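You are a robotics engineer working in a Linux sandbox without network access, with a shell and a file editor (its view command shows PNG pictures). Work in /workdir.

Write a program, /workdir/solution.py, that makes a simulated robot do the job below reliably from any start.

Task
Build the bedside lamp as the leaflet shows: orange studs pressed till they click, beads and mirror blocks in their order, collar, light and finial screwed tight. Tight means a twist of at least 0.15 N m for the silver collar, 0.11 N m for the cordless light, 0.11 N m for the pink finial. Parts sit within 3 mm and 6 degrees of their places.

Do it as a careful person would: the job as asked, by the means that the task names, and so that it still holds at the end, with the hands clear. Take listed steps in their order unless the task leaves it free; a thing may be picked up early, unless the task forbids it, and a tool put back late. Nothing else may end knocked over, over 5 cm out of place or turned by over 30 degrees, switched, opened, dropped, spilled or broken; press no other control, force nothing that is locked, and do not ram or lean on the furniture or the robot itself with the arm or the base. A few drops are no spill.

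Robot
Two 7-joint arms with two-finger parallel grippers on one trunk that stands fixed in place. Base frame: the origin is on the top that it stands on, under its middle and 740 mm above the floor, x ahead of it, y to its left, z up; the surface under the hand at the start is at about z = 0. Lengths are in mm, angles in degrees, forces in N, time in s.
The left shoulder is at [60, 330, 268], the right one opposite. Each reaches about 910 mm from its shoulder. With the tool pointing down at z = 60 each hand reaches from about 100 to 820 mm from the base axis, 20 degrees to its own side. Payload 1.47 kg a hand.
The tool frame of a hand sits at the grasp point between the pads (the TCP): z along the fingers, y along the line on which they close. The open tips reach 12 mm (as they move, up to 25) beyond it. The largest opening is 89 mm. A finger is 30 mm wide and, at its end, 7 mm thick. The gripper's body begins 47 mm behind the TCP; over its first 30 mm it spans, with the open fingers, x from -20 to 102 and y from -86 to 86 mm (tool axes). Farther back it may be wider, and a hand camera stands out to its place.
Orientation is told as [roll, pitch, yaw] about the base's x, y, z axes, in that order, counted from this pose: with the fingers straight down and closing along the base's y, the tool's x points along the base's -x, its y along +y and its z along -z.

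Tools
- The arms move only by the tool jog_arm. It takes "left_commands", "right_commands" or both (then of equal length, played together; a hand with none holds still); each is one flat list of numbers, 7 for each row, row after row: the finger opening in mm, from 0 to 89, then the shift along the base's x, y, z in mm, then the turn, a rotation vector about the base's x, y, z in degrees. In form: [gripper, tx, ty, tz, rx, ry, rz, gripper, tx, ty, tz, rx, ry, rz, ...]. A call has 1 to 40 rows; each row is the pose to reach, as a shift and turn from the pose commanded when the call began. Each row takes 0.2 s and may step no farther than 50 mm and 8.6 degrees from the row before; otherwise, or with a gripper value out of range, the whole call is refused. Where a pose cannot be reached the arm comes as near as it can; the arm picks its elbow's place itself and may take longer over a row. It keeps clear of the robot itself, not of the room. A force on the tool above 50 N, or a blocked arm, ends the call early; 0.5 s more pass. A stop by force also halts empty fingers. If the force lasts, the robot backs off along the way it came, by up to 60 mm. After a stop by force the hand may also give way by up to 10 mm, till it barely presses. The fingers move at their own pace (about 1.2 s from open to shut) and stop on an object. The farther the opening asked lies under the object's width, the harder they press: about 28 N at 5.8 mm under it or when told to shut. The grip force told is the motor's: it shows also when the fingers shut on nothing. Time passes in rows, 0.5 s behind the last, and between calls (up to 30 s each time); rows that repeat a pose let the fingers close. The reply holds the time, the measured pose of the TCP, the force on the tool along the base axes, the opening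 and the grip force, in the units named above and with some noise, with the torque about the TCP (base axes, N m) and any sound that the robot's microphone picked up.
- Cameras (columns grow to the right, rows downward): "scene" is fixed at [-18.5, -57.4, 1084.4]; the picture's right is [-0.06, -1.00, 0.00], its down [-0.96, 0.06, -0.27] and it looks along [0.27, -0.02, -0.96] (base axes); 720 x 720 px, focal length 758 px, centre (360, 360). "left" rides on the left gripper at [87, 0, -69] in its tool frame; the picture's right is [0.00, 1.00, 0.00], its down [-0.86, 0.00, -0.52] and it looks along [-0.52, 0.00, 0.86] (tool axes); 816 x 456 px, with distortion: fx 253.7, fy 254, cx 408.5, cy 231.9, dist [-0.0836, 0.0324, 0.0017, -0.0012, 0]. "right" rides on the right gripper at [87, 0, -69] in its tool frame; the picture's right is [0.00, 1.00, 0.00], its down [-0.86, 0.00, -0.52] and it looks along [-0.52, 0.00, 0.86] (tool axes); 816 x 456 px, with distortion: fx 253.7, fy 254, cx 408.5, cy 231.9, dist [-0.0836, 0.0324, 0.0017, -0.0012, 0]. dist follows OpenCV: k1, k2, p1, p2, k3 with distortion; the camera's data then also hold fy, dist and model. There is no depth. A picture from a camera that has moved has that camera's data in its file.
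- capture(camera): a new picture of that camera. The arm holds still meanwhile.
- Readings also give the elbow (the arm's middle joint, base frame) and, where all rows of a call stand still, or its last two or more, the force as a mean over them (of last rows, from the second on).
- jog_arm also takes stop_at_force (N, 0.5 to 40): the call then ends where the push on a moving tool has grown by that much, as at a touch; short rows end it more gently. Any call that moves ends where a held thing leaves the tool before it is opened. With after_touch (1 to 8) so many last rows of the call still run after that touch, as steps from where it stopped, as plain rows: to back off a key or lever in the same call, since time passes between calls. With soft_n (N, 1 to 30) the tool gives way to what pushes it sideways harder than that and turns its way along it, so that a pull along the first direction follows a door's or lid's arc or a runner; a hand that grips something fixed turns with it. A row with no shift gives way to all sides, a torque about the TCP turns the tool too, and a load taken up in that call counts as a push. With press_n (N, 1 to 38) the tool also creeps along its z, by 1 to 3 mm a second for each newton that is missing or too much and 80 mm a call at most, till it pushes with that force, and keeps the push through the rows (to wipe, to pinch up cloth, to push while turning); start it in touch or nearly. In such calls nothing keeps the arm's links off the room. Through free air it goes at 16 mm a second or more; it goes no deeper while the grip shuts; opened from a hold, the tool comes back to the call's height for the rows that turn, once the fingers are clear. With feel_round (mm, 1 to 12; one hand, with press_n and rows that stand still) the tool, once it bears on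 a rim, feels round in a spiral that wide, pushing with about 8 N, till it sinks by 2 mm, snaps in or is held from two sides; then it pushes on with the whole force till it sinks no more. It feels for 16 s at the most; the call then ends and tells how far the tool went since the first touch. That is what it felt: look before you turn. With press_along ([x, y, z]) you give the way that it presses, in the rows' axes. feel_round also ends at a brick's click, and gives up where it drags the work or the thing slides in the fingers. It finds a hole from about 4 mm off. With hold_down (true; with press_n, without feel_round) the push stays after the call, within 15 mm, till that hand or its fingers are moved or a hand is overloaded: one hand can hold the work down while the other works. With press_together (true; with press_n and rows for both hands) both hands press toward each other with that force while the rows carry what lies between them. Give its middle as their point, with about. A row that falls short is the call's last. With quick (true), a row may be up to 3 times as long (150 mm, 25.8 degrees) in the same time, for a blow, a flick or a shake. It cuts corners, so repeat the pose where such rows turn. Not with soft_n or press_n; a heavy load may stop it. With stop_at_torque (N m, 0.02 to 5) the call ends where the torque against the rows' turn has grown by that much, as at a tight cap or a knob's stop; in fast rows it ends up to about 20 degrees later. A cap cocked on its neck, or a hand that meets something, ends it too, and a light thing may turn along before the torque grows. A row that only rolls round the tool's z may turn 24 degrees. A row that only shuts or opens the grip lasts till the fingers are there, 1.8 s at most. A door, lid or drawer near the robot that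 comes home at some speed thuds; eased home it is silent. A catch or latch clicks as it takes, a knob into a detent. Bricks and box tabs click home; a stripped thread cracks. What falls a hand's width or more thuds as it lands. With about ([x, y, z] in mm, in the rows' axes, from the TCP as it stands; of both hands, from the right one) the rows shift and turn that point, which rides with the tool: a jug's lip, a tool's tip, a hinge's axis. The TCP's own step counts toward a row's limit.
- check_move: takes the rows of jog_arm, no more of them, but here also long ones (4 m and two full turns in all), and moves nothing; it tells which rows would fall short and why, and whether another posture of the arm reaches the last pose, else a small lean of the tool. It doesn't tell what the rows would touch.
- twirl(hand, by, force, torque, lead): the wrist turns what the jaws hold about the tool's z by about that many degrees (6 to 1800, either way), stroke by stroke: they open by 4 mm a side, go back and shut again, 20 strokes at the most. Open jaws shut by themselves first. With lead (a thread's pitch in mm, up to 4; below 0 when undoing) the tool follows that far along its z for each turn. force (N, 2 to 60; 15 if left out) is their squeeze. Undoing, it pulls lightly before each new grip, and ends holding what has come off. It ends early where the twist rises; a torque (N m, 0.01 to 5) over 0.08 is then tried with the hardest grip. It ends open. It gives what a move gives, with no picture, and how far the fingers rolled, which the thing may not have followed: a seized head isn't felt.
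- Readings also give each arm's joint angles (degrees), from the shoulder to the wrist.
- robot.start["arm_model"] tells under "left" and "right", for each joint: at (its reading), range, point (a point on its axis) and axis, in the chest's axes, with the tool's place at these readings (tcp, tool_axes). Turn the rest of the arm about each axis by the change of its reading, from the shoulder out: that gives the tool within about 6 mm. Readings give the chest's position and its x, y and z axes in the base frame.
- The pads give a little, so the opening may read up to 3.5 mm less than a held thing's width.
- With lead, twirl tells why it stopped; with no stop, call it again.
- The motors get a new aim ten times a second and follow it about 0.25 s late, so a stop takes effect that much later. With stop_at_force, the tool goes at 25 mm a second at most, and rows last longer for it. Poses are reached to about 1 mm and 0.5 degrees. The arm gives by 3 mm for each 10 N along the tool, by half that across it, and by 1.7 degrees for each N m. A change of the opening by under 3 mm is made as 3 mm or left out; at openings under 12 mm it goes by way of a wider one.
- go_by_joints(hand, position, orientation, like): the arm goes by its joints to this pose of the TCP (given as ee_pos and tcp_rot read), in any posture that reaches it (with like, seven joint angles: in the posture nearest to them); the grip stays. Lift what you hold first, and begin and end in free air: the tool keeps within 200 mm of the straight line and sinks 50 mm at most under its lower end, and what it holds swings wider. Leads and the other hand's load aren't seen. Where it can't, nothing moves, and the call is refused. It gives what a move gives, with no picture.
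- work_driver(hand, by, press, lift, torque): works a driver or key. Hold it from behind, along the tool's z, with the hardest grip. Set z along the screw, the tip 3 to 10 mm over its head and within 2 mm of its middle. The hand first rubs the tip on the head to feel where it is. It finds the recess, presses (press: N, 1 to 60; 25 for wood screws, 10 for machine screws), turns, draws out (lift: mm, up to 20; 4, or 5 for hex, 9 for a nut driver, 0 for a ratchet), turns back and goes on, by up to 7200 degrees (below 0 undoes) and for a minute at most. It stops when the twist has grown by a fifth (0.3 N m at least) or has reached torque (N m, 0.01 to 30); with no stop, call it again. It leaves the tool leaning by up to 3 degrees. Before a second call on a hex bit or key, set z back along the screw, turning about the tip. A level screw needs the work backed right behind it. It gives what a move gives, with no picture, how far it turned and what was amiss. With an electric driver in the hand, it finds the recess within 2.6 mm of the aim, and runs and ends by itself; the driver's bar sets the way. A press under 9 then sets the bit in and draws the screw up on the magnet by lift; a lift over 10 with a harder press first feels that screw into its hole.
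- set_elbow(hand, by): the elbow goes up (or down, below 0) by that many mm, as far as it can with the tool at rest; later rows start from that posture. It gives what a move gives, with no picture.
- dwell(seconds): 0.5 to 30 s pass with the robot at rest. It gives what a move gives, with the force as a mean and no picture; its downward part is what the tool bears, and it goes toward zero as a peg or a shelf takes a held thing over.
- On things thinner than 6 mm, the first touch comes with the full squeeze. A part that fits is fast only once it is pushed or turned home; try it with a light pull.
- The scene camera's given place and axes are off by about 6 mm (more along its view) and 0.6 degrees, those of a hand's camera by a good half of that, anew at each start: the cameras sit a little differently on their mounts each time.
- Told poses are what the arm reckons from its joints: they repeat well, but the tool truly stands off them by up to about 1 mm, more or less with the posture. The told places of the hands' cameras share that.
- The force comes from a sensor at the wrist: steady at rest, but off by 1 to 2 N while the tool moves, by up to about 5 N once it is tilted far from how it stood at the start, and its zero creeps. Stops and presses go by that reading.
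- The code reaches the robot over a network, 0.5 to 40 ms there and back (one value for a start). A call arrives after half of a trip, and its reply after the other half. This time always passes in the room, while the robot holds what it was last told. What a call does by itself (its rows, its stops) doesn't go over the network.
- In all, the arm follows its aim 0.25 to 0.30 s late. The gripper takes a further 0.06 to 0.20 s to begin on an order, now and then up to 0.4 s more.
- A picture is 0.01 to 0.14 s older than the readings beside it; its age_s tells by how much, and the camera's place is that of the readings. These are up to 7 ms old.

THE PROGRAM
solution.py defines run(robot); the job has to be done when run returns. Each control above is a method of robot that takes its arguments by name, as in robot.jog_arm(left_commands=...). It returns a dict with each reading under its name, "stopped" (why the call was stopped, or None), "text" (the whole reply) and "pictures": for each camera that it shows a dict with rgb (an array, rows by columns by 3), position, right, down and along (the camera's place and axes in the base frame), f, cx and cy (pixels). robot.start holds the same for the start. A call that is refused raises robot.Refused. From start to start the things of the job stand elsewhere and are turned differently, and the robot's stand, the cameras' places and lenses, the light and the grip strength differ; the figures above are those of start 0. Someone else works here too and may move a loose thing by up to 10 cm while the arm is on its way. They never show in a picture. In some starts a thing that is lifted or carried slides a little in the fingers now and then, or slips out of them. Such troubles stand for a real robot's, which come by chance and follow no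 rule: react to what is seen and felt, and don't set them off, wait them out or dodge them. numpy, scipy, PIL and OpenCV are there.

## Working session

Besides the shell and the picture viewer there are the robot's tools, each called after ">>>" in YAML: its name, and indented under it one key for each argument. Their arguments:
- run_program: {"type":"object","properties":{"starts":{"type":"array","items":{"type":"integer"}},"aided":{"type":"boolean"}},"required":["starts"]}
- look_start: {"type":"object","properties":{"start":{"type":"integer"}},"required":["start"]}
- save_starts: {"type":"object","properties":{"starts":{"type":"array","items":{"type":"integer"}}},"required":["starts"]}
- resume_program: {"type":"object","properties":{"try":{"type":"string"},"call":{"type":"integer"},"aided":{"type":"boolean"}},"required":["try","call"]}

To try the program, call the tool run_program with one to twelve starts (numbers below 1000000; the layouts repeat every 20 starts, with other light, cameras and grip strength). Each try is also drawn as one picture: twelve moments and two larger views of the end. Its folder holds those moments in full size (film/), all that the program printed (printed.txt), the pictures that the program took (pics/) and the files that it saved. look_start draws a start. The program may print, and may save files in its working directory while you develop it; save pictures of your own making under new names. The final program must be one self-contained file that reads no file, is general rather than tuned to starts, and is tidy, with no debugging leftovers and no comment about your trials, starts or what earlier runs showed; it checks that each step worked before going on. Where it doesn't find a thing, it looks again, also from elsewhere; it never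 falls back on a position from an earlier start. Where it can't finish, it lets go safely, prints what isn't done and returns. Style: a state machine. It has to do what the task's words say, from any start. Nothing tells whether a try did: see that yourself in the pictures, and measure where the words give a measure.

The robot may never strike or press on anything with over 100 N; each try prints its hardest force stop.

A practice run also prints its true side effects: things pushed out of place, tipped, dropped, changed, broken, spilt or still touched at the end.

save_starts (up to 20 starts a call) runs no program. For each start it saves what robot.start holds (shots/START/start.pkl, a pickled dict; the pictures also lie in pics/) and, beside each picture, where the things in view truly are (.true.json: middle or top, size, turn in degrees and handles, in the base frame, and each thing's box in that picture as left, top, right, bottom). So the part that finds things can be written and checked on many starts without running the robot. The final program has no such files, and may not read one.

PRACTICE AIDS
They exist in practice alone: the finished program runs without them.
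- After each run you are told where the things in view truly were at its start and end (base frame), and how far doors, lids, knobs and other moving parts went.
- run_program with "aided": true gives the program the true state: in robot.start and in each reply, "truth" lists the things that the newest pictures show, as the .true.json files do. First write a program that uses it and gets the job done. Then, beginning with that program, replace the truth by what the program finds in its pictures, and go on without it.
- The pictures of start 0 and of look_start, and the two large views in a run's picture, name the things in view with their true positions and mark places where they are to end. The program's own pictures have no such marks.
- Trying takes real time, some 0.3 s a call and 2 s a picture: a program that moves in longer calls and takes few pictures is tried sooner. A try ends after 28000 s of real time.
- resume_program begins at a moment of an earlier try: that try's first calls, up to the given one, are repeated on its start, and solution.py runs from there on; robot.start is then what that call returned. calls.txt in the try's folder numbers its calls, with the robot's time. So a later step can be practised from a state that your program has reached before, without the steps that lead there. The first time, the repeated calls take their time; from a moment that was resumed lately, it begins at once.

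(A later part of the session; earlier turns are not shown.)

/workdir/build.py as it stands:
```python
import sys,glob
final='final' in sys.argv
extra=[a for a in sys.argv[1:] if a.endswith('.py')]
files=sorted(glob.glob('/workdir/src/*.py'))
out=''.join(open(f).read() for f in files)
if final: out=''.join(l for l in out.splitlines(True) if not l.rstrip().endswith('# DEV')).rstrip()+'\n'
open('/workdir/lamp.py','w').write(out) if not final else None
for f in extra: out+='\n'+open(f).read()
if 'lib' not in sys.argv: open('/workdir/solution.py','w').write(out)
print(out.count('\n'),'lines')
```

>>> run_program:
  starts: [100,101,104,131,132,133,134,135,136,137,138,139]
  aided: true

```text
start 100: the program ran to its end; ended at 2027 s after 1357 calls; force stops 0; side effects: none; picture: runs/024_start100/film.png
truly, at the start (base frame, mm): lamp base middle [392.0, -53.0, 93.0], turned -45.0 degrees; black bead middle [271.0, 321.0, 17.0], turned -154.0 degrees; mirror block middle [439.0, 188.0, 24.0], turned -124.0 degrees; pink bead middle [218.0, -6.0, 17.0], turned 21.0 degrees; mirror block middle [324.0, 130.0, 24.0], turned 0.0 degrees; blue bead middle [183.0, -154.0, 13.0], turned -90.0 degrees; mirror block middle [390.0, 95.0, 24.0], turned 177.0 degrees; black bead middle [403.0, 266.0, 17.0], turned -40.0 degrees; lamp shade middle [391.0, -424.0, 51.0], turned -146.0 degrees; orange gem stud middle [282.0, -274.0, 19.0], turned 90.0 degrees; orange gem stud middle [173.0, 20.0, 9.0], turned 35.0 degrees; orange gem stud middle [296.0, 23.0, 19.0], turned -5.0 degrees; orange gem stud middle [358.0, -184.0, 19.0], turned -32.0 degrees; silver collar middle [217.0, -451.0, 22.0], turned 150.0 degrees; cordless light middle [472.0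, -186.0, 31.0], turned 170.0 degrees; pink finial middle [369.0, 185.0, 21.0], turned -119.0 degrees
truly, at the end (base frame, mm): lamp base middle [393.0, -53.0, 93.0], turned -46.0 degrees; black bead middle [271.0, 321.0, 17.0], turned -154.0 degrees; mirror block middle [439.0, 188.0, 24.0], turned -124.0 degrees; pink bead middle [218.0, -6.0, 17.0], turned 21.0 degrees; mirror block middle [324.0, 130.0, 24.0], turned 0.0 degrees; blue bead middle [183.0, -154.0, 13.0], turned -90.0 degrees; mirror block middle [390.0, 95.0, 24.0], turned 177.0 degrees; black bead middle [403.0, 266.0, 17.0], turned -40.0 degrees; lamp shade middle [392.0, -52.0, 210.0], turned -97.0 degrees; orange gem stud middle [282.0, -274.0, 19.0], turned 90.0 degrees; orange gem stud middle [173.0, 20.0, 9.0], turned 35.0 degrees; orange gem stud middle [296.0, 23.0, 19.0], turned -5.0 degrees; orange gem stud middle [358.0, -184.0, 19.0], turned -32.0 degrees; silver collar middle [393.0, -53.0, 180.0], turned -143.0 degrees; cordless light middle [393.0, -53.0, 221.0], turned 106.0 degrees; pink finial middle [369.0, 185.0, 21.0], turned -119.0 degrees
The lamp is built.
real time 7090 pictures 153

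start 101: the program ran to its end; ended at 1944 s after 1234 calls; force stops 0; side effects: none; picture: runs/024_start101/film.png
truly, at the start (base frame, mm): lamp base middle [366.0, 56.0, 93.0], turned -92.0 degrees; black bead middle [70.0, 59.0, 7.0], turned 153.0 degrees; mirror block middle [290.0, 403.0, 24.0], turned -88.0 degrees; pink bead middle [160.0, 227.0, 17.0], turned 61.0 degrees; mirror block middle [304.0, 334.0, 24.0], turned -14.0 degrees; blue bead middle [190.0, -26.0, 17.0], turned -1.0 degrees; mirror block middle [345.0, 138.0, 24.0], turned -178.0 degrees; black bead middle [347.0, 233.0, 17.0], turned 3.0 degrees; lamp shade middle [317.0, -318.0, 51.0], turned 129.0 degrees; orange gem stud middle [207.0, -149.0, 19.0], turned 32.0 degrees; orange gem stud middle [155.0, -181.0, 19.0], turned 21.0 degrees; orange gem stud middle [194.0, 38.0, 19.0], turned -131.0 degrees; orange gem stud middle [352.0, -103.0, 19.0], turned 15.0 degrees; silver collar middle [442.0, -152.0, 22.0], turned 115.0 degrees; cordless light middle [428.0, -40.0, 31.0], turned -106.0 degrees; pink finial middle [294.0, 248.0, 21.0], turned 21.0 degrees
truly, at the end (base frame, mm): lamp base middle [369.0, 58.0, 93.0], turned -91.0 degrees; black bead middle [70.0, 59.0, 7.0], turned 153.0 degrees; mirror block middle [290.0, 403.0, 24.0], turned -88.0 degrees; pink bead middle [160.0, 227.0, 17.0], turned 61.0 degrees; mirror block middle [304.0, 334.0, 24.0], turned -14.0 degrees; blue bead middle [190.0, -26.0, 17.0], turned -1.0 degrees; mirror block middle [345.0, 138.0, 24.0], turned -178.0 degrees; black bead middle [347.0, 233.0, 17.0], turned 3.0 degrees; lamp shade middle [369.0, 58.0, 210.0], turned -86.0 degrees; orange gem stud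 middle [207.0, -149.0, 19.0], turned 32.0 degrees; orange gem stud middle [155.0, -181.0, 19.0], turned 21.0 degrees; orange gem stud middle [194.0, 38.0, 19.0], turned -131.0 degrees; orange gem stud middle [352.0, -103.0, 19.0], turned 15.0 degrees; silver collar middle [369.0, 58.0, 180.0], turned -7.0 degrees; cordless light middle [369.0, 58.0, 221.0], turned 159.0 degrees; pink finial middle [294.0, 248.0, 21.0], turned 21.0 degrees
Step 3: the lamp shade has slid in the fingers.
Step 3: the lamp shade slipped out of the fingers.
Step 3: the lamp shade does not show in its place.
The lamp is built.
real time 7236 pictures 136

start 104: the program ran to its end; ended at 1834 s after 1104 calls; force stops 0; side effects: none; picture: runs/024_start104/film.png
truly, at the start (base frame, mm): lamp base middle [317.0, -78.0, 93.0], turned 167.0 degrees; black bead middle [238.0, 43.0, 17.0], turned -131.0 degrees; mirror block middle [362.0, 113.0, 24.0], turned -27.0 degrees; pink bead middle [98.0, -77.0, 7.0], turned -10.0 degrees; mirror block middle [312.0, 22.0, 24.0], turned 38.0 degrees; blue bead middle [92.0, 127.0, 7.0], turned 54.0 degrees; mirror block middle [438.0, -125.0, 24.0], turned -108.0 degrees; black bead middle [423.0, -37.0, 17.0], turned 29.0 degrees; lamp shade middle [369.0, -432.0, 51.0], turned -140.0 degrees; orange gem stud middle [122.0, -137.0, 9.0], turned 13.0 degrees; orange gem stud middle [142.0, -11.0, 19.0], turned 24.0 degrees; orange gem stud middle [163.0, -109.0, 19.0], turned 37.0 degrees; orange gem stud middle [372.0, -277.0, 19.0], turned 34.0 degrees; silver collar middle [370.0, -186.0, 22.0], turned -133.0 degrees; cordless light middle [429.0, -193.0, 31.0], turned 7.0 degrees; pink finial middle [344.0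, 219.0, 21.0], turned -153.0 degrees
truly, at the end (base frame, mm): lamp base middle [318.0, -77.0, 93.0], turned 165.0 degrees; black bead middle [238.0, 43.0, 17.0], turned -132.0 degrees; mirror block middle [362.0, 113.0, 24.0], turned -27.0 degrees; pink bead middle [98.0, -77.0, 7.0], turned -10.0 degrees; mirror block middle [312.0, 22.0, 24.0], turned 38.0 degrees; blue bead middle [92.0, 127.0, 7.0], turned 54.0 degrees; mirror block middle [438.0, -125.0, 24.0], turned -108.0 degrees; black bead middle [423.0, -37.0, 17.0], turned 29.0 degrees; lamp shade middle [318.0, -76.0, 210.0], turned -146.0 degrees; orange gem stud middle [122.0, -137.0, 9.0], turned 13.0 degrees; orange gem stud middle [142.0, -11.0, 19.0], turned 24.0 degrees; orange gem stud middle [163.0, -109.0, 19.0], turned 37.0 degrees; orange gem stud middle [372.0, -277.0, 19.0], turned 34.0 degrees; cordless light middle [318.0, -77.0, 221.0], turned -30.0 degrees; pink finial middle [344.0, 219.0, 21.0], turned -153.0 degrees
Step 3: the lamp shade slipped out of the fingers.
Step 3: the lamp shade does not show in its place.
The lamp is built.
real time 7111 pictures 140

start 131: the program ran to its end; ended at 1455 s after 698 calls; force stops 0; side effects: none; picture: runs/024_start131/film.png
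truly, at the start (base frame, mm): lamp base middle [314.0, 32.0, 93.0], turned 88.0 degrees; black bead middle [249.0, 349.0, 17.0], turned 116.0 degrees; mirror block middle [394.0, 334.0, 24.0], turned -148.0 degrees; pink bead middle [180.0, 189.0, 13.0], turned -101.0 degrees; mirror block middle [397.0, 236.0, 24.0], turned 46.0 degrees; blue bead middle [86.0, 192.0, 7.0], turned -118.0 degrees; mirror block middle [401.0, -34.0, 24.0], turned -180.0 degrees; black bead middle [471.0, 88.0, 17.0], turned -59.0 degrees; lamp shade middle [416.0, -370.0, 51.0], turned 4.0 degrees; orange gem stud middle [173.0, -225.0, 9.0], turned 2.0 degrees; orange gem stud middle [219.0, 13.0, 19.0], turned -104.0 degrees; orange gem stud middle [157.0, -29.0, 9.0], turned -64.0 degrees; orange gem stud middle [497.0, -224.0, 19.0], turned 115.0 degrees; silver collar middle [377.0, -170.0, 22.0], turned -135.0 degrees; cordless light middle [444.0, -92.0, 31.0], turned 118.0 degrees; pink finial middle [394.0, 102.0, 21.0], turned -4.0 degrees
truly, at the end (base frame, mm): lamp base middle [314.0, 32.0, 93.0], turned 88.0 degrees; black bead middle [314.0, 32.0, 161.0], turned 44.0 degrees; mirror block middle [314.0, 32.0, 141.0], turned 133.0 degrees; pink bead middle [314.0, 32.0, 79.0], turned -102.0 degrees; mirror block middle [314.0, 32.0, 100.0], turned -1.0 degrees; blue bead middle [314.0, 31.0, 120.0], turned -94.0 degrees; mirror block middle [314.0, 32.0, 59.0], turned 88.0 degrees; black bead middle [314.0, 32.0, 38.0], turned -68.0 degrees; lamp shade middle [315.0, 32.0, 210.0], turned 53.0 degrees; orange gem stud middle [277.0, -3.0, 41.0], turned -49.0 degrees; orange gem stud middle [351.0, 66.0, 41.0], turned 35.0 degrees; orange gem stud middle [279.0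, 69.0, 41.0], turned -130.0 degrees; orange gem stud middle [349.0, -5.0, 41.0], turned -143.0 degrees; cordless light middle [314.0, 32.0, 221.0], turned 92.0 degrees; pink finial middle [314.0, 32.0, 262.0], turned 23.0 degrees
The lamp is built.
real time 5417 pictures 139

start 132: the program ran to its end; ended at 1267 s after 608 calls; force stops 0; side effects: none; picture: runs/024_start132/film.png
truly, at the start (base frame, mm): lamp base middle [440.0, 136.0, 93.0], turned 11.0 degrees; black bead middle [270.0, -88.0, 17.0], turned 161.0 degrees; mirror block middle [406.0, -136.0, 24.0], turned 169.0 degrees; pink bead middle [229.0, 280.0, 17.0], turned -145.0 degrees; mirror block middle [317.0, 76.0, 24.0], turned 106.0 degrees; blue bead middle [235.0, 162.0, 17.0], turned 11.0 degrees; mirror block middle [480.0, -49.0, 24.0], turned 122.0 degrees; black bead middle [340.0, 224.0, 17.0], turned -11.0 degrees; lamp shade middle [435.0, -458.0, 51.0], turned -16.0 degrees; orange gem stud middle [146.0, 59.0, 8.0], turned -135.0 degrees; orange gem stud middle [189.0, -80.0, 19.0], turned 99.0 degrees; orange gem stud middle [308.0, -227.0, 19.0], turned -7.0 degrees; orange gem stud middle [319.0, -345.0, 19.0], turned -4.0 degrees; silver collar middle [393.0, -210.0, 22.0], turned 90.0 degrees; cordless light middle [399.0, -284.0, 31.0], turned 0.0 degrees; pink finial middle [319.0, -5.0, 21.0], turned 139.0 degrees
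truly, at the end (base frame, mm): lamp base middle [438.0, 135.0, 93.0], turned 10.0 degrees; mirror block middle [438.0, 135.0, 141.0], turned -169.0 degrees; pink bead middle [438.0, 134.0, 79.0], turned 79.0 degrees; mirror block middle [438.0, 135.0, 59.0], turned -170.0 degrees; blue bead middle [438.0, 134.0, 120.0], turned -45.0 degrees; mirror block middle [438.0, 134.0, 100.0], turned -170.0 degrees; black bead middle [438.0, 135.0, 38.0], turned -3.0 degrees; lamp shade middle [439.0, 135.0, 210.0], turned 38.0 degrees; orange gem stud middle [397.0, 164.0, 41.0], turned -109.0 degrees; orange gem stud middle [468.0, 177.0, 41.0], turned 78.0 degrees; orange gem stud middle [409.0, 93.0, 41.0], turned 97.0 degrees; orange gem stud middle [480.0, 106.0, 41.0], turned 111.0 degrees; cordless light middle [438.0, 135.0, 221.0], turned 117.0 degrees; pink finial middle [438.0, 135.0, 262.0], turned 96.0 degrees
The lamp is built.
real time 4758 pictures 125

start 133: the program ran to its end; ended at 1438 s after 733 calls; force stops 0; side effects: none; picture: runs/024_start133/film.png
truly, at the start (base frame, mm): lamp base middle [315.0, 91.0, 93.0], turned 119.0 degrees; black bead middle [193.0, 395.0, 17.0], turned -30.0 degrees; mirror block middle [483.0, 253.0, 24.0], turned 12.0 degrees; pink bead middle [291.0, 368.0, 17.0], turned -171.0 degrees; mirror block middle [465.0, 152.0, 24.0], turned -63.0 degrees; blue bead middle [205.0, 273.0, 17.0], turned -48.0 degrees; mirror block middle [464.0, -6.0, 24.0], turned 135.0 degrees; black bead middle [320.0, 193.0, 17.0], turned -153.0 degrees; lamp shade middle [395.0, -311.0, 51.0], turned -74.0 degrees; orange gem stud middle [182.0, -224.0, 19.0], turned 17.0 degrees; orange gem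 stud middle [221.0, 42.0, 19.0], turned -19.0 degrees; orange gem stud middle [262.0, -236.0, 19.0], turned -63.0 degrees; orange gem stud middle [234.0, -345.0, 19.0], turned 101.0 degrees; silver collar middle [324.0, -181.0, 22.0], turned 138.0 degrees; cordless light middle [459.0, -101.0, 31.0], turned -18.0 degrees; pink finial middle [411.0, 306.0, 21.0], turned 180.0 degrees
truly, at the end (base frame, mm): lamp base middle [314.0, 90.0, 93.0], turned 119.0 degrees; black bead middle [314.0, 90.0, 161.0], turned -126.0 degrees; mirror block middle [315.0, 91.0, 141.0], turned 118.0 degrees; pink bead middle [314.0, 90.0, 79.0], turned 135.0 degrees; mirror block middle [314.0, 90.0, 59.0], turned 118.0 degrees; blue bead middle [315.0, 90.0, 120.0], turned -67.0 degrees; mirror block middle [314.0, 90.0, 100.0], turned -53.0 degrees; black bead middle [314.0, 91.0, 38.0], turned -121.0 degrees; lamp shade middle [314.0, 90.0, 210.0], turned -10.0 degrees; orange gem stud middle [300.0, 41.0, 41.0], turned 7.0 degrees; orange gem stud middle [328.0, 139.0, 41.0], turned -174.0 degrees; orange gem stud middle [265.0, 104.0, 41.0], turned -1.0 degrees; orange gem stud middle [363.0, 76.0, 41.0], turned -107.0 degrees; cordless light middle [314.0, 90.0, 221.0], turned 103.0 degrees; pink finial middle [314.0, 90.0, 262.0], turned 130.0 degrees
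Step 1: the orange stud is not where it was.
The lamp is built.
real time 5324 pictures 142

start 134: the program ran to its end; ended at 1437 s after 706 calls; force stops 0; side effects: none; picture: runs/024_start134/film.png
truly, at the start (base frame, mm): lamp base middle [423.0, 99.0, 93.0], turned 156.0 degrees; black bead middle [304.0, 13.0, 17.0], turned -22.0 degrees; mirror block middle [370.0, 451.0, 24.0], turned 79.0 degrees; pink bead middle [300.0, 170.0, 17.0], turned -101.0 degrees; mirror block middle [315.0, 448.0, 24.0], turned -106.0 degrees; blue bead middle [236.0, 466.0, 17.0], turned 21.0 degrees; mirror block middle [346.0, 269.0, 24.0], turned -122.0 degrees; black bead middle [425.0, 415.0, 17.0], turned 168.0 degrees; lamp shade middle [436.0, -206.0, 51.0], turned 176.0 degrees; orange gem stud middle [176.0, 99.0, 9.0], turned -103.0 degrees; orange gem stud middle [217.0, 57.0, 19.0], turned -173.0 degrees; orange gem stud middle [200.0, -3.0, 19.0], turned -80.0 degrees; orange gem stud middle [289.0, -304.0, 19.0], turned 163.0 degrees; silver collar middle [337.0, -73.0, 22.0], turned 154.0 degrees; cordless light middle [484.0, -30.0, 31.0], turned -88.0 degrees; pink finial middle [493.0, 297.0, 21.0], turned -141.0 degrees
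truly, at the end (base frame, mm): lamp base middle [421.0, 98.0, 93.0], turned 155.0 degrees; black bead middle [421.0, 98.0, 39.0], turned -29.0 degrees; mirror block middle [421.0, 98.0, 100.0], turned -116.0 degrees; pink bead middle [421.0, 97.0, 79.0], turned -110.0 degrees; mirror block middle [421.0, 98.0, 141.0], turned -116.0 degrees; blue bead middle [421.0, 98.0, 120.0], turned -83.0 degrees; mirror block middle [421.0, 98.0, 59.0], turned -26.0 degrees; black bead middle [421.0, 98.0, 161.0], turned 120.0 degrees; lamp shade middle [421.0, 98.0, 210.0], turned -156.0 degrees; orange gem stud middle [373.0, 81.0, 41.0], turned -62.0 degrees; orange gem stud middle [404.0, 146.0, 41.0], turned -153.0 degrees; orange gem stud middle [438.0, 50.0, 41.0], turned -56.0 degrees; orange gem stud middle [469.0, 115.0, 41.0], turned 115.0 degrees; cordless light middle [421.0, 98.0, 221.0], turned 14.0 degrees; pink finial middle [421.0, 98.0, 262.0], turned 174.0 degrees
Step 13: the cordless light slipped out of the fingers.
Step 14: the lamp shade slipped out of the fingers.
The lamp is built.
real time 6066 pictures 135

start 135: the program ran to its end; ended at 1538 s after 787 calls; force stops 0; side effects: none; picture: runs/024_start135/film.png
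truly, at the start (base frame, mm): lamp base middle [428.0, -118.0, 93.0], turned 123.0 degrees; black bead middle [293.0, 26.0, 17.0], turned 109.0 degrees; mirror block middle [401.0, 102.0, 24.0], turned -129.0 degrees; pink bead middle [199.0, -80.0, 17.0], turned 144.0 degrees; mirror block middle [406.0, 183.0, 24.0], turned 14.0 degrees; blue bead middle [183.0, -19.0, 13.0], turned -22.0 degrees; mirror block middle [402.0, 7.0, 24.0], turned 27.0 degrees; black bead middle [459.0, 81.0, 17.0], turned -169.0 degrees; lamp shade middle [370.0, -420.0, 51.0], turned -4.0 degrees; orange gem stud middle [280.0, -48.0, 19.0], turned -134.0 degrees; orange gem stud middle [179.0, -128.0, 9.0], turned -156.0 degrees; orange gem stud middle [258.0, -329.0, 19.0], turned -23.0 degrees; orange gem stud middle [272.0, -514.0, 19.0], turned 140.0 degrees; silver collar middle [317.0, -282.0, 22.0], turned -75.0 degrees; cordless light middle [466.0, -251.0, 31.0], turned -151.0 degrees; pink finial middle [485.0, -3.0, 21.0], turned 79.0 degrees
truly, at the end (base frame, mm): lamp base middle [427.0, -118.0, 93.0], turned 124.0 degrees; black bead middle [427.0, -118.0, 161.0], turned 142.0 degrees; mirror block middle [428.0, -118.0, 100.0], turned -56.0 degrees; pink bead middle [427.0, -118.0, 79.0], turned 98.0 degrees; mirror block middle [428.0, -118.0, 141.0], turned -57.0 degrees; blue bead middle [428.0, -118.0, 120.0], turned 5.0 degrees; mirror block middle [427.0, -118.0, 59.0], turned 124.0 degrees; black bead middle [427.0, -118.0, 38.0], turned 158.0 degrees; lamp shade middle [427.0, -119.0, 210.0], turned 32.0 degrees; orange gem stud middle [437.0, -68.0, 41.0], turned 110.0 degrees; orange gem stud middle [377.0, -108.0, 41.0], turned 167.0 degrees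; orange gem stud middle [417.0, -168.0, 41.0], turned 118.0 degrees; orange gem stud middle [477.0, -128.0, 41.0], turned -84.0 degrees; cordless light middle [427.0, -118.0, 221.0], turned 80.0 degrees; pink finial middle [427.0, -118.0, 262.0], turned -173.0 degrees
Step 2: the fingers did not close on the orange stud.
The lamp is built.
real time 5672 pictures 142

start 136: the program ran to its end; ended at 1348 s after 682 calls; force stops 0; side effects: none; picture: runs/024_start136/film.png
truly, at the start (base frame, mm): lamp base middle [398.0, 130.0, 93.0], turned 113.0 degrees; black bead middle [281.0, 258.0, 17.0], turned -78.0 degrees; mirror block middle [478.0, 279.0, 24.0], turned 179.0 degrees; pink bead middle [278.0, 139.0, 17.0], turned 151.0 degrees; mirror block middle [384.0, 448.0, 24.0], turned 142.0 degrees; blue bead middle [179.0, 268.0, 12.0], turned 152.0 degrees; mirror block middle [445.0, 403.0, 24.0], turned 150.0 degrees; black bead middle [371.0, 250.0, 17.0], turned 130.0 degrees; lamp shade middle [342.0, -260.0, 51.0], turned -173.0 degrees; orange gem stud middle [165.0, -192.0, 9.0], turned -28.0 degrees; orange gem stud middle [191.0, -1.0, 19.0], turned -23.0 degrees; orange gem stud middle [214.0, -143.0, 19.0], turned 77.0 degrees; orange gem stud middle [250.0, -320.0, 19.0], turned -2.0 degrees; silver collar middle [397.0, 11.0, 22.0], turned -118.0 degrees; cordless light middle [367.0, -143.0, 31.0], turned -111.0 degrees; pink finial middle [315.0, 443.0, 21.0], turned 108.0 degrees
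truly, at the end (base frame, mm): lamp base middle [397.0, 128.0, 93.0], turned 112.0 degrees; black bead middle [397.0, 128.0, 161.0], turned -125.0 degrees; mirror block middle [397.0, 129.0, 59.0], turned -68.0 degrees; pink bead middle [397.0, 128.0, 79.0], turned -58.0 degrees; mirror block middle [397.0, 128.0, 141.0], turned 21.0 degrees; blue bead middle [397.0, 128.0, 120.0], turned 34.0 degrees; mirror block middle [397.0, 129.0, 100.0], turned 111.0 degrees; black bead middle [397.0, 128.0, 38.0], turned 90.0 degrees; lamp shade middle [397.0, 128.0, 210.0], turned -129.0 degrees; orange gem stud middle [378.0, 81.0, 41.0], turned -45.0 degrees; orange gem stud middle [417.0, 175.0, 41.0], turned 172.0 degrees; orange gem stud middle [350.0, 148.0, 41.0], turned 103.0 degrees; orange gem stud middle [444.0, 109.0, 41.0], turned 51.0 degrees; cordless light middle [397.0, 128.0, 221.0], turned 144.0 degrees; pink finial middle [397.0, 128.0, 262.0], turned 58.0 degrees
Step 4: the orange stud is not where it was.
The lamp is built.
real time 5566 pictures 136

start 137: the program ran to its end; ended at 1607 s after 851 calls; force stops 0; side effects: none; picture: runs/024_start137/film.png
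truly, at the start (base frame, mm): lamp base middle [438.0, 51.0, 93.0], turned 109.0 degrees; black bead middle [254.0, 236.0, 17.0], turned 30.0 degrees; mirror block middle [331.0, 97.0, 24.0], turned 29.0 degrees; pink bead middle [240.0, 354.0, 17.0], turned 40.0 degrees; mirror block middle [475.0, 162.0, 24.0], turned -135.0 degrees; blue bead middle [178.0, 212.0, 14.0], turned 58.0 degrees; mirror block middle [427.0, 302.0, 24.0], turned -34.0 degrees; black bead middle [354.0, 162.0, 17.0], turned 62.0 degrees; lamp shade middle [335.0, -373.0, 51.0], turned -74.0 degrees; orange gem stud middle [154.0, 128.0, 9.0], turned -14.0 degrees; orange gem stud middle [195.0, -224.0, 19.0], turned -122.0 degrees; orange gem stud middle [175.0, -154.0, 9.0], turned 166.0 degrees; orange gem stud middle [350.0, -101.0, 19.0], turned -128.0 degrees; silver collar middle [493.0, -231.0, 22.0], turned 159.0 degrees; cordless light middle [338.0, -172.0, 31.0], turned -31.0 degrees; pink finial middle [345.0, 301.0, 21.0], turned -2.0 degrees
truly, at the end (base frame, mm): lamp base middle [438.0, 51.0, 93.0], turned 109.0 degrees; black bead middle [438.0, 51.0, 161.0], turned -4.0 degrees; mirror block middle [438.0, 51.0, 59.0], turned -161.0 degrees; pink bead middle [438.0, 51.0, 79.0], turned -10.0 degrees; mirror block middle [438.0, 51.0, 100.0], turned -156.0 degrees; blue bead middle [438.0, 50.0, 120.0], turned -58.0 degrees; mirror block middle [438.0, 50.0, 141.0], turned 19.0 degrees; black bead middle [438.0, 50.0, 38.0], turned 81.0 degrees; lamp shade middle [438.0, 50.0, 210.0], turned -20.0 degrees; orange gem stud middle [392.0, 73.0, 41.0], turned -69.0 degrees; orange gem stud middle [484.0, 28.0, 41.0], turned -57.0 degrees; orange gem stud middle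 [416.0, 5.0, 41.0], turned 136.0 degrees; orange gem stud middle [460.0, 96.0, 41.0], turned 103.0 degrees; cordless light middle [438.0, 51.0, 221.0], turned 55.0 degrees; pink finial middle [438.0, 51.0, 262.0], turned -61.0 degrees
Step 10: the mirror block has slid in the fingers.
Step 13: the cordless light is not where it was.
Step 13: the cordless light slipped out of the fingers.
Step 13: the cordless light slipped out of the fingers.
The lamp is built.
real time 5812 pictures 162

start 138: the program ran to its end; ended at 1455 s after 695 calls; force stops 0; side effects: none; picture: runs/024_start138/film.png
truly, at the start (base frame, mm): lamp base middle [354.0, -92.0, 93.0], turned 9.0 degrees; black bead middle [114.0, 105.0, 7.0], turned -79.0 degrees; mirror block middle [358.0, 65.0, 24.0], turned -134.0 degrees; pink bead middle [298.0, 41.0, 17.0], turned 153.0 degrees; mirror block middle [404.0, 225.0, 24.0], turned -113.0 degrees; blue bead middle [281.0, 296.0, 17.0], turned -111.0 degrees; mirror block middle [484.0, -64.0, 24.0], turned 100.0 degrees; black bead middle [427.0, 156.0, 17.0], turned -32.0 degrees; lamp shade middle [433.0, -418.0, 51.0], turned -119.0 degrees; orange gem stud middle [206.0, 35.0, 19.0], turned 75.0 degrees; orange gem stud middle [271.0, -199.0, 19.0], turned 65.0 degrees; orange gem stud middle [267.0, -146.0, 19.0], turned -7.0 degrees; orange gem stud middle [255.0, -429.0, 19.0], turned -123.0 degrees; silver collar middle [138.0, -445.0, 12.0], turned -15.0 degrees; cordless light middle [395.0, -238.0, 31.0], turned 3.0 degrees; pink finial middle [338.0, 161.0, 21.0], turned -47.0 degrees
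truly, at the end (base frame, mm): lamp base middle [350.0, -90.0, 93.0], turned 8.0 degrees; black bead middle [350.0, -90.0, 161.0], turned -53.0 degrees; mirror block middle [350.0, -91.0, 100.0], turned -173.0 degrees; pink bead middle [350.0, -90.0, 79.0], turned -45.0 degrees; mirror block middle [350.0, -90.0, 141.0], turned -173.0 degrees; blue bead middle [350.0, -90.0, 120.0], turned -169.0 degrees; mirror block middle [350.0, -90.0, 59.0], turned 98.0 degrees; black bead middle [350.0, -91.0, 38.0], turned -90.0 degrees; lamp shade middle [350.0, -91.0, 210.0], turned -63.0 degrees; orange gem stud middle [381.0, -50.0, 41.0], turned 33.0 degrees; orange gem stud middle [319.0, -131.0, 41.0], turned 168.0 degrees; orange gem stud middle [310.0, -59.0, 41.0], turned -7.0 degrees; orange gem stud middle [391.0, -121.0, 41.0], turned -171.0 degrees; cordless light middle [350.0, -90.0, 221.0], turned 13.0 degrees; pink finial middle [350.0, -90.0, 262.0], turned -37.0 degrees
The lamp is built.
real time 5322 pictures 130

start 139: the program ran to its end; ended at 1474 s after 721 calls; force stops 0; side effects: none; picture: runs/024_start139/film.png
truly, at the start (base frame, mm): lamp base middle [357.0, 93.0, 93.0], turned -101.0 degrees; black bead middle [226.0, -133.0, 17.0], turned -89.0 degrees; mirror block middle [322.0, 403.0, 24.0], turned 135.0 degrees; pink bead middle [212.0, 334.0, 17.0], turned 63.0 degrees; mirror block middle [440.0, 243.0, 24.0], turned 150.0 degrees; blue bead middle [193.0, 156.0, 17.0], turned 82.0 degrees; mirror block middle [308.0, 220.0, 24.0], turned -159.0 degrees; black bead middle [423.0, 358.0, 17.0], turned -57.0 degrees; lamp shade middle [443.0, -297.0, 51.0], turned -178.0 degrees; orange gem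 stud middle [201.0, -84.0, 19.0], turned 33.0 degrees; orange gem stud middle [164.0, -128.0, 9.0], turned 83.0 degrees; orange gem stud middle [164.0, 105.0, 9.0], turned 178.0 degrees; orange gem stud middle [309.0, -344.0, 19.0], turned -176.0 degrees; silver collar middle [325.0, -95.0, 22.0], turned -90.0 degrees; cordless light middle [272.0, -273.0, 31.0], turned -142.0 degrees; pink finial middle [367.0, 344.0, 21.0], turned 71.0 degrees
truly, at the end (base frame, mm): lamp base middle [355.0, 92.0, 93.0], turned -104.0 degrees; black bead middle [355.0, 92.0, 161.0], turned -79.0 degrees; mirror block middle [355.0, 92.0, 141.0], turned 75.0 degrees; pink bead middle [355.0, 92.0, 79.0], turned -86.0 degrees; mirror block middle [355.0, 93.0, 100.0], turned -14.0 degrees; blue bead middle [355.0, 92.0, 120.0], turned 74.0 degrees; mirror block middle [355.0, 91.0, 59.0], turned -14.0 degrees; black bead middle [356.0, 92.0, 38.0], turned -101.0 degrees; lamp shade middle [355.0, 92.0, 210.0], turned -134.0 degrees; orange gem stud middle [329.0, 135.0, 41.0], turned 83.0 degrees; orange gem stud middle [382.0, 49.0, 41.0], turned -155.0 degrees; orange gem stud middle [312.0, 65.0, 41.0], turned -145.0 degrees; orange gem stud middle [399.0, 119.0, 41.0], turned 38.0 degrees; cordless light middle [355.0, 92.0, 221.0], turned 0.0 degrees; pink finial middle [355.0, 92.0, 262.0], turned 38.0 degrees
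Step 13: the cordless light does not show in its place.
The lamp is built.
real time 5606 pictures 136
```

```bash
cd /workdir && python3 build.py final >/dev/null
cat dev/yaws.py; export OMP_NUM_THREADS=1 OPENBLAS_NUM_THREADS=1; python3 dev/yaws.py 024_start131 024_start133 024_start137 2>&1 | cut -c1-700
```

```text
import sys, pickle, glob
import numpy as np
def entries(run):
    f=open(f'runs/{run}/views.pks','rb')
    while True:
        try: yield pickle.load(f)
        except EOFError: return
for run in sys.argv[1:]:
    last={}
    out=[]
    for n,e in enumerate(entries(run)):
        T=e['truth']
        base=[t for t in T if 'base' in t['name']]
        if base: B=base[0]
        else: continue
        cur={'base':(round(B['yaw']),tuple(np.round(B['centre'][:2]).astype(int)))}
        for t in T:
            if 'block' in t['name'] and np.hypot(*(np.array(t['centre'][:2])-B['centre'][:2]))<5 and t['centre'][2]<150:
                for z in (59,100,141):
                    if abs(t['centre'][2]-z)<2: cur['b%d'%z]=round((t['yaw']-B['yaw']+45)%90-45)
        for k,v in cur.items():
            if k=='base':
                if k not in last or abs(last[k][0]-v[0])>=2 or np.abs(np.subtract(last[k][1],v[1])).max()>=2:
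                    out.append(f"#{n}({e['built']},{e['tag']}) base {v[0]} {v[1][0]},{v[1][1]}"); last[k]=v
            elif k not in last or abs(last[k]-v)>=2:
                out.append(f"#{n}({e['built']}) {k} {v}"); last[k]=v
    print(run, '; '.join(out))
024_start131 #0(0,look_from) base 88 314,32; #63(5) b59 0; #79(7) b100 0; #95(9) b141 -1; #105(10) b141 -45
024_start133 #0(0,look_from) base 119 315,91; #74(5) b59 -1; #86(7) b100 0; #96(8) b100 9; #102(9) b141 0
024_start137 #0(0,look_from) base 109 438,51; #69(5) b59 0; #81(7) b100 0; #91(8) b100 5; #103(9) b141 0
```

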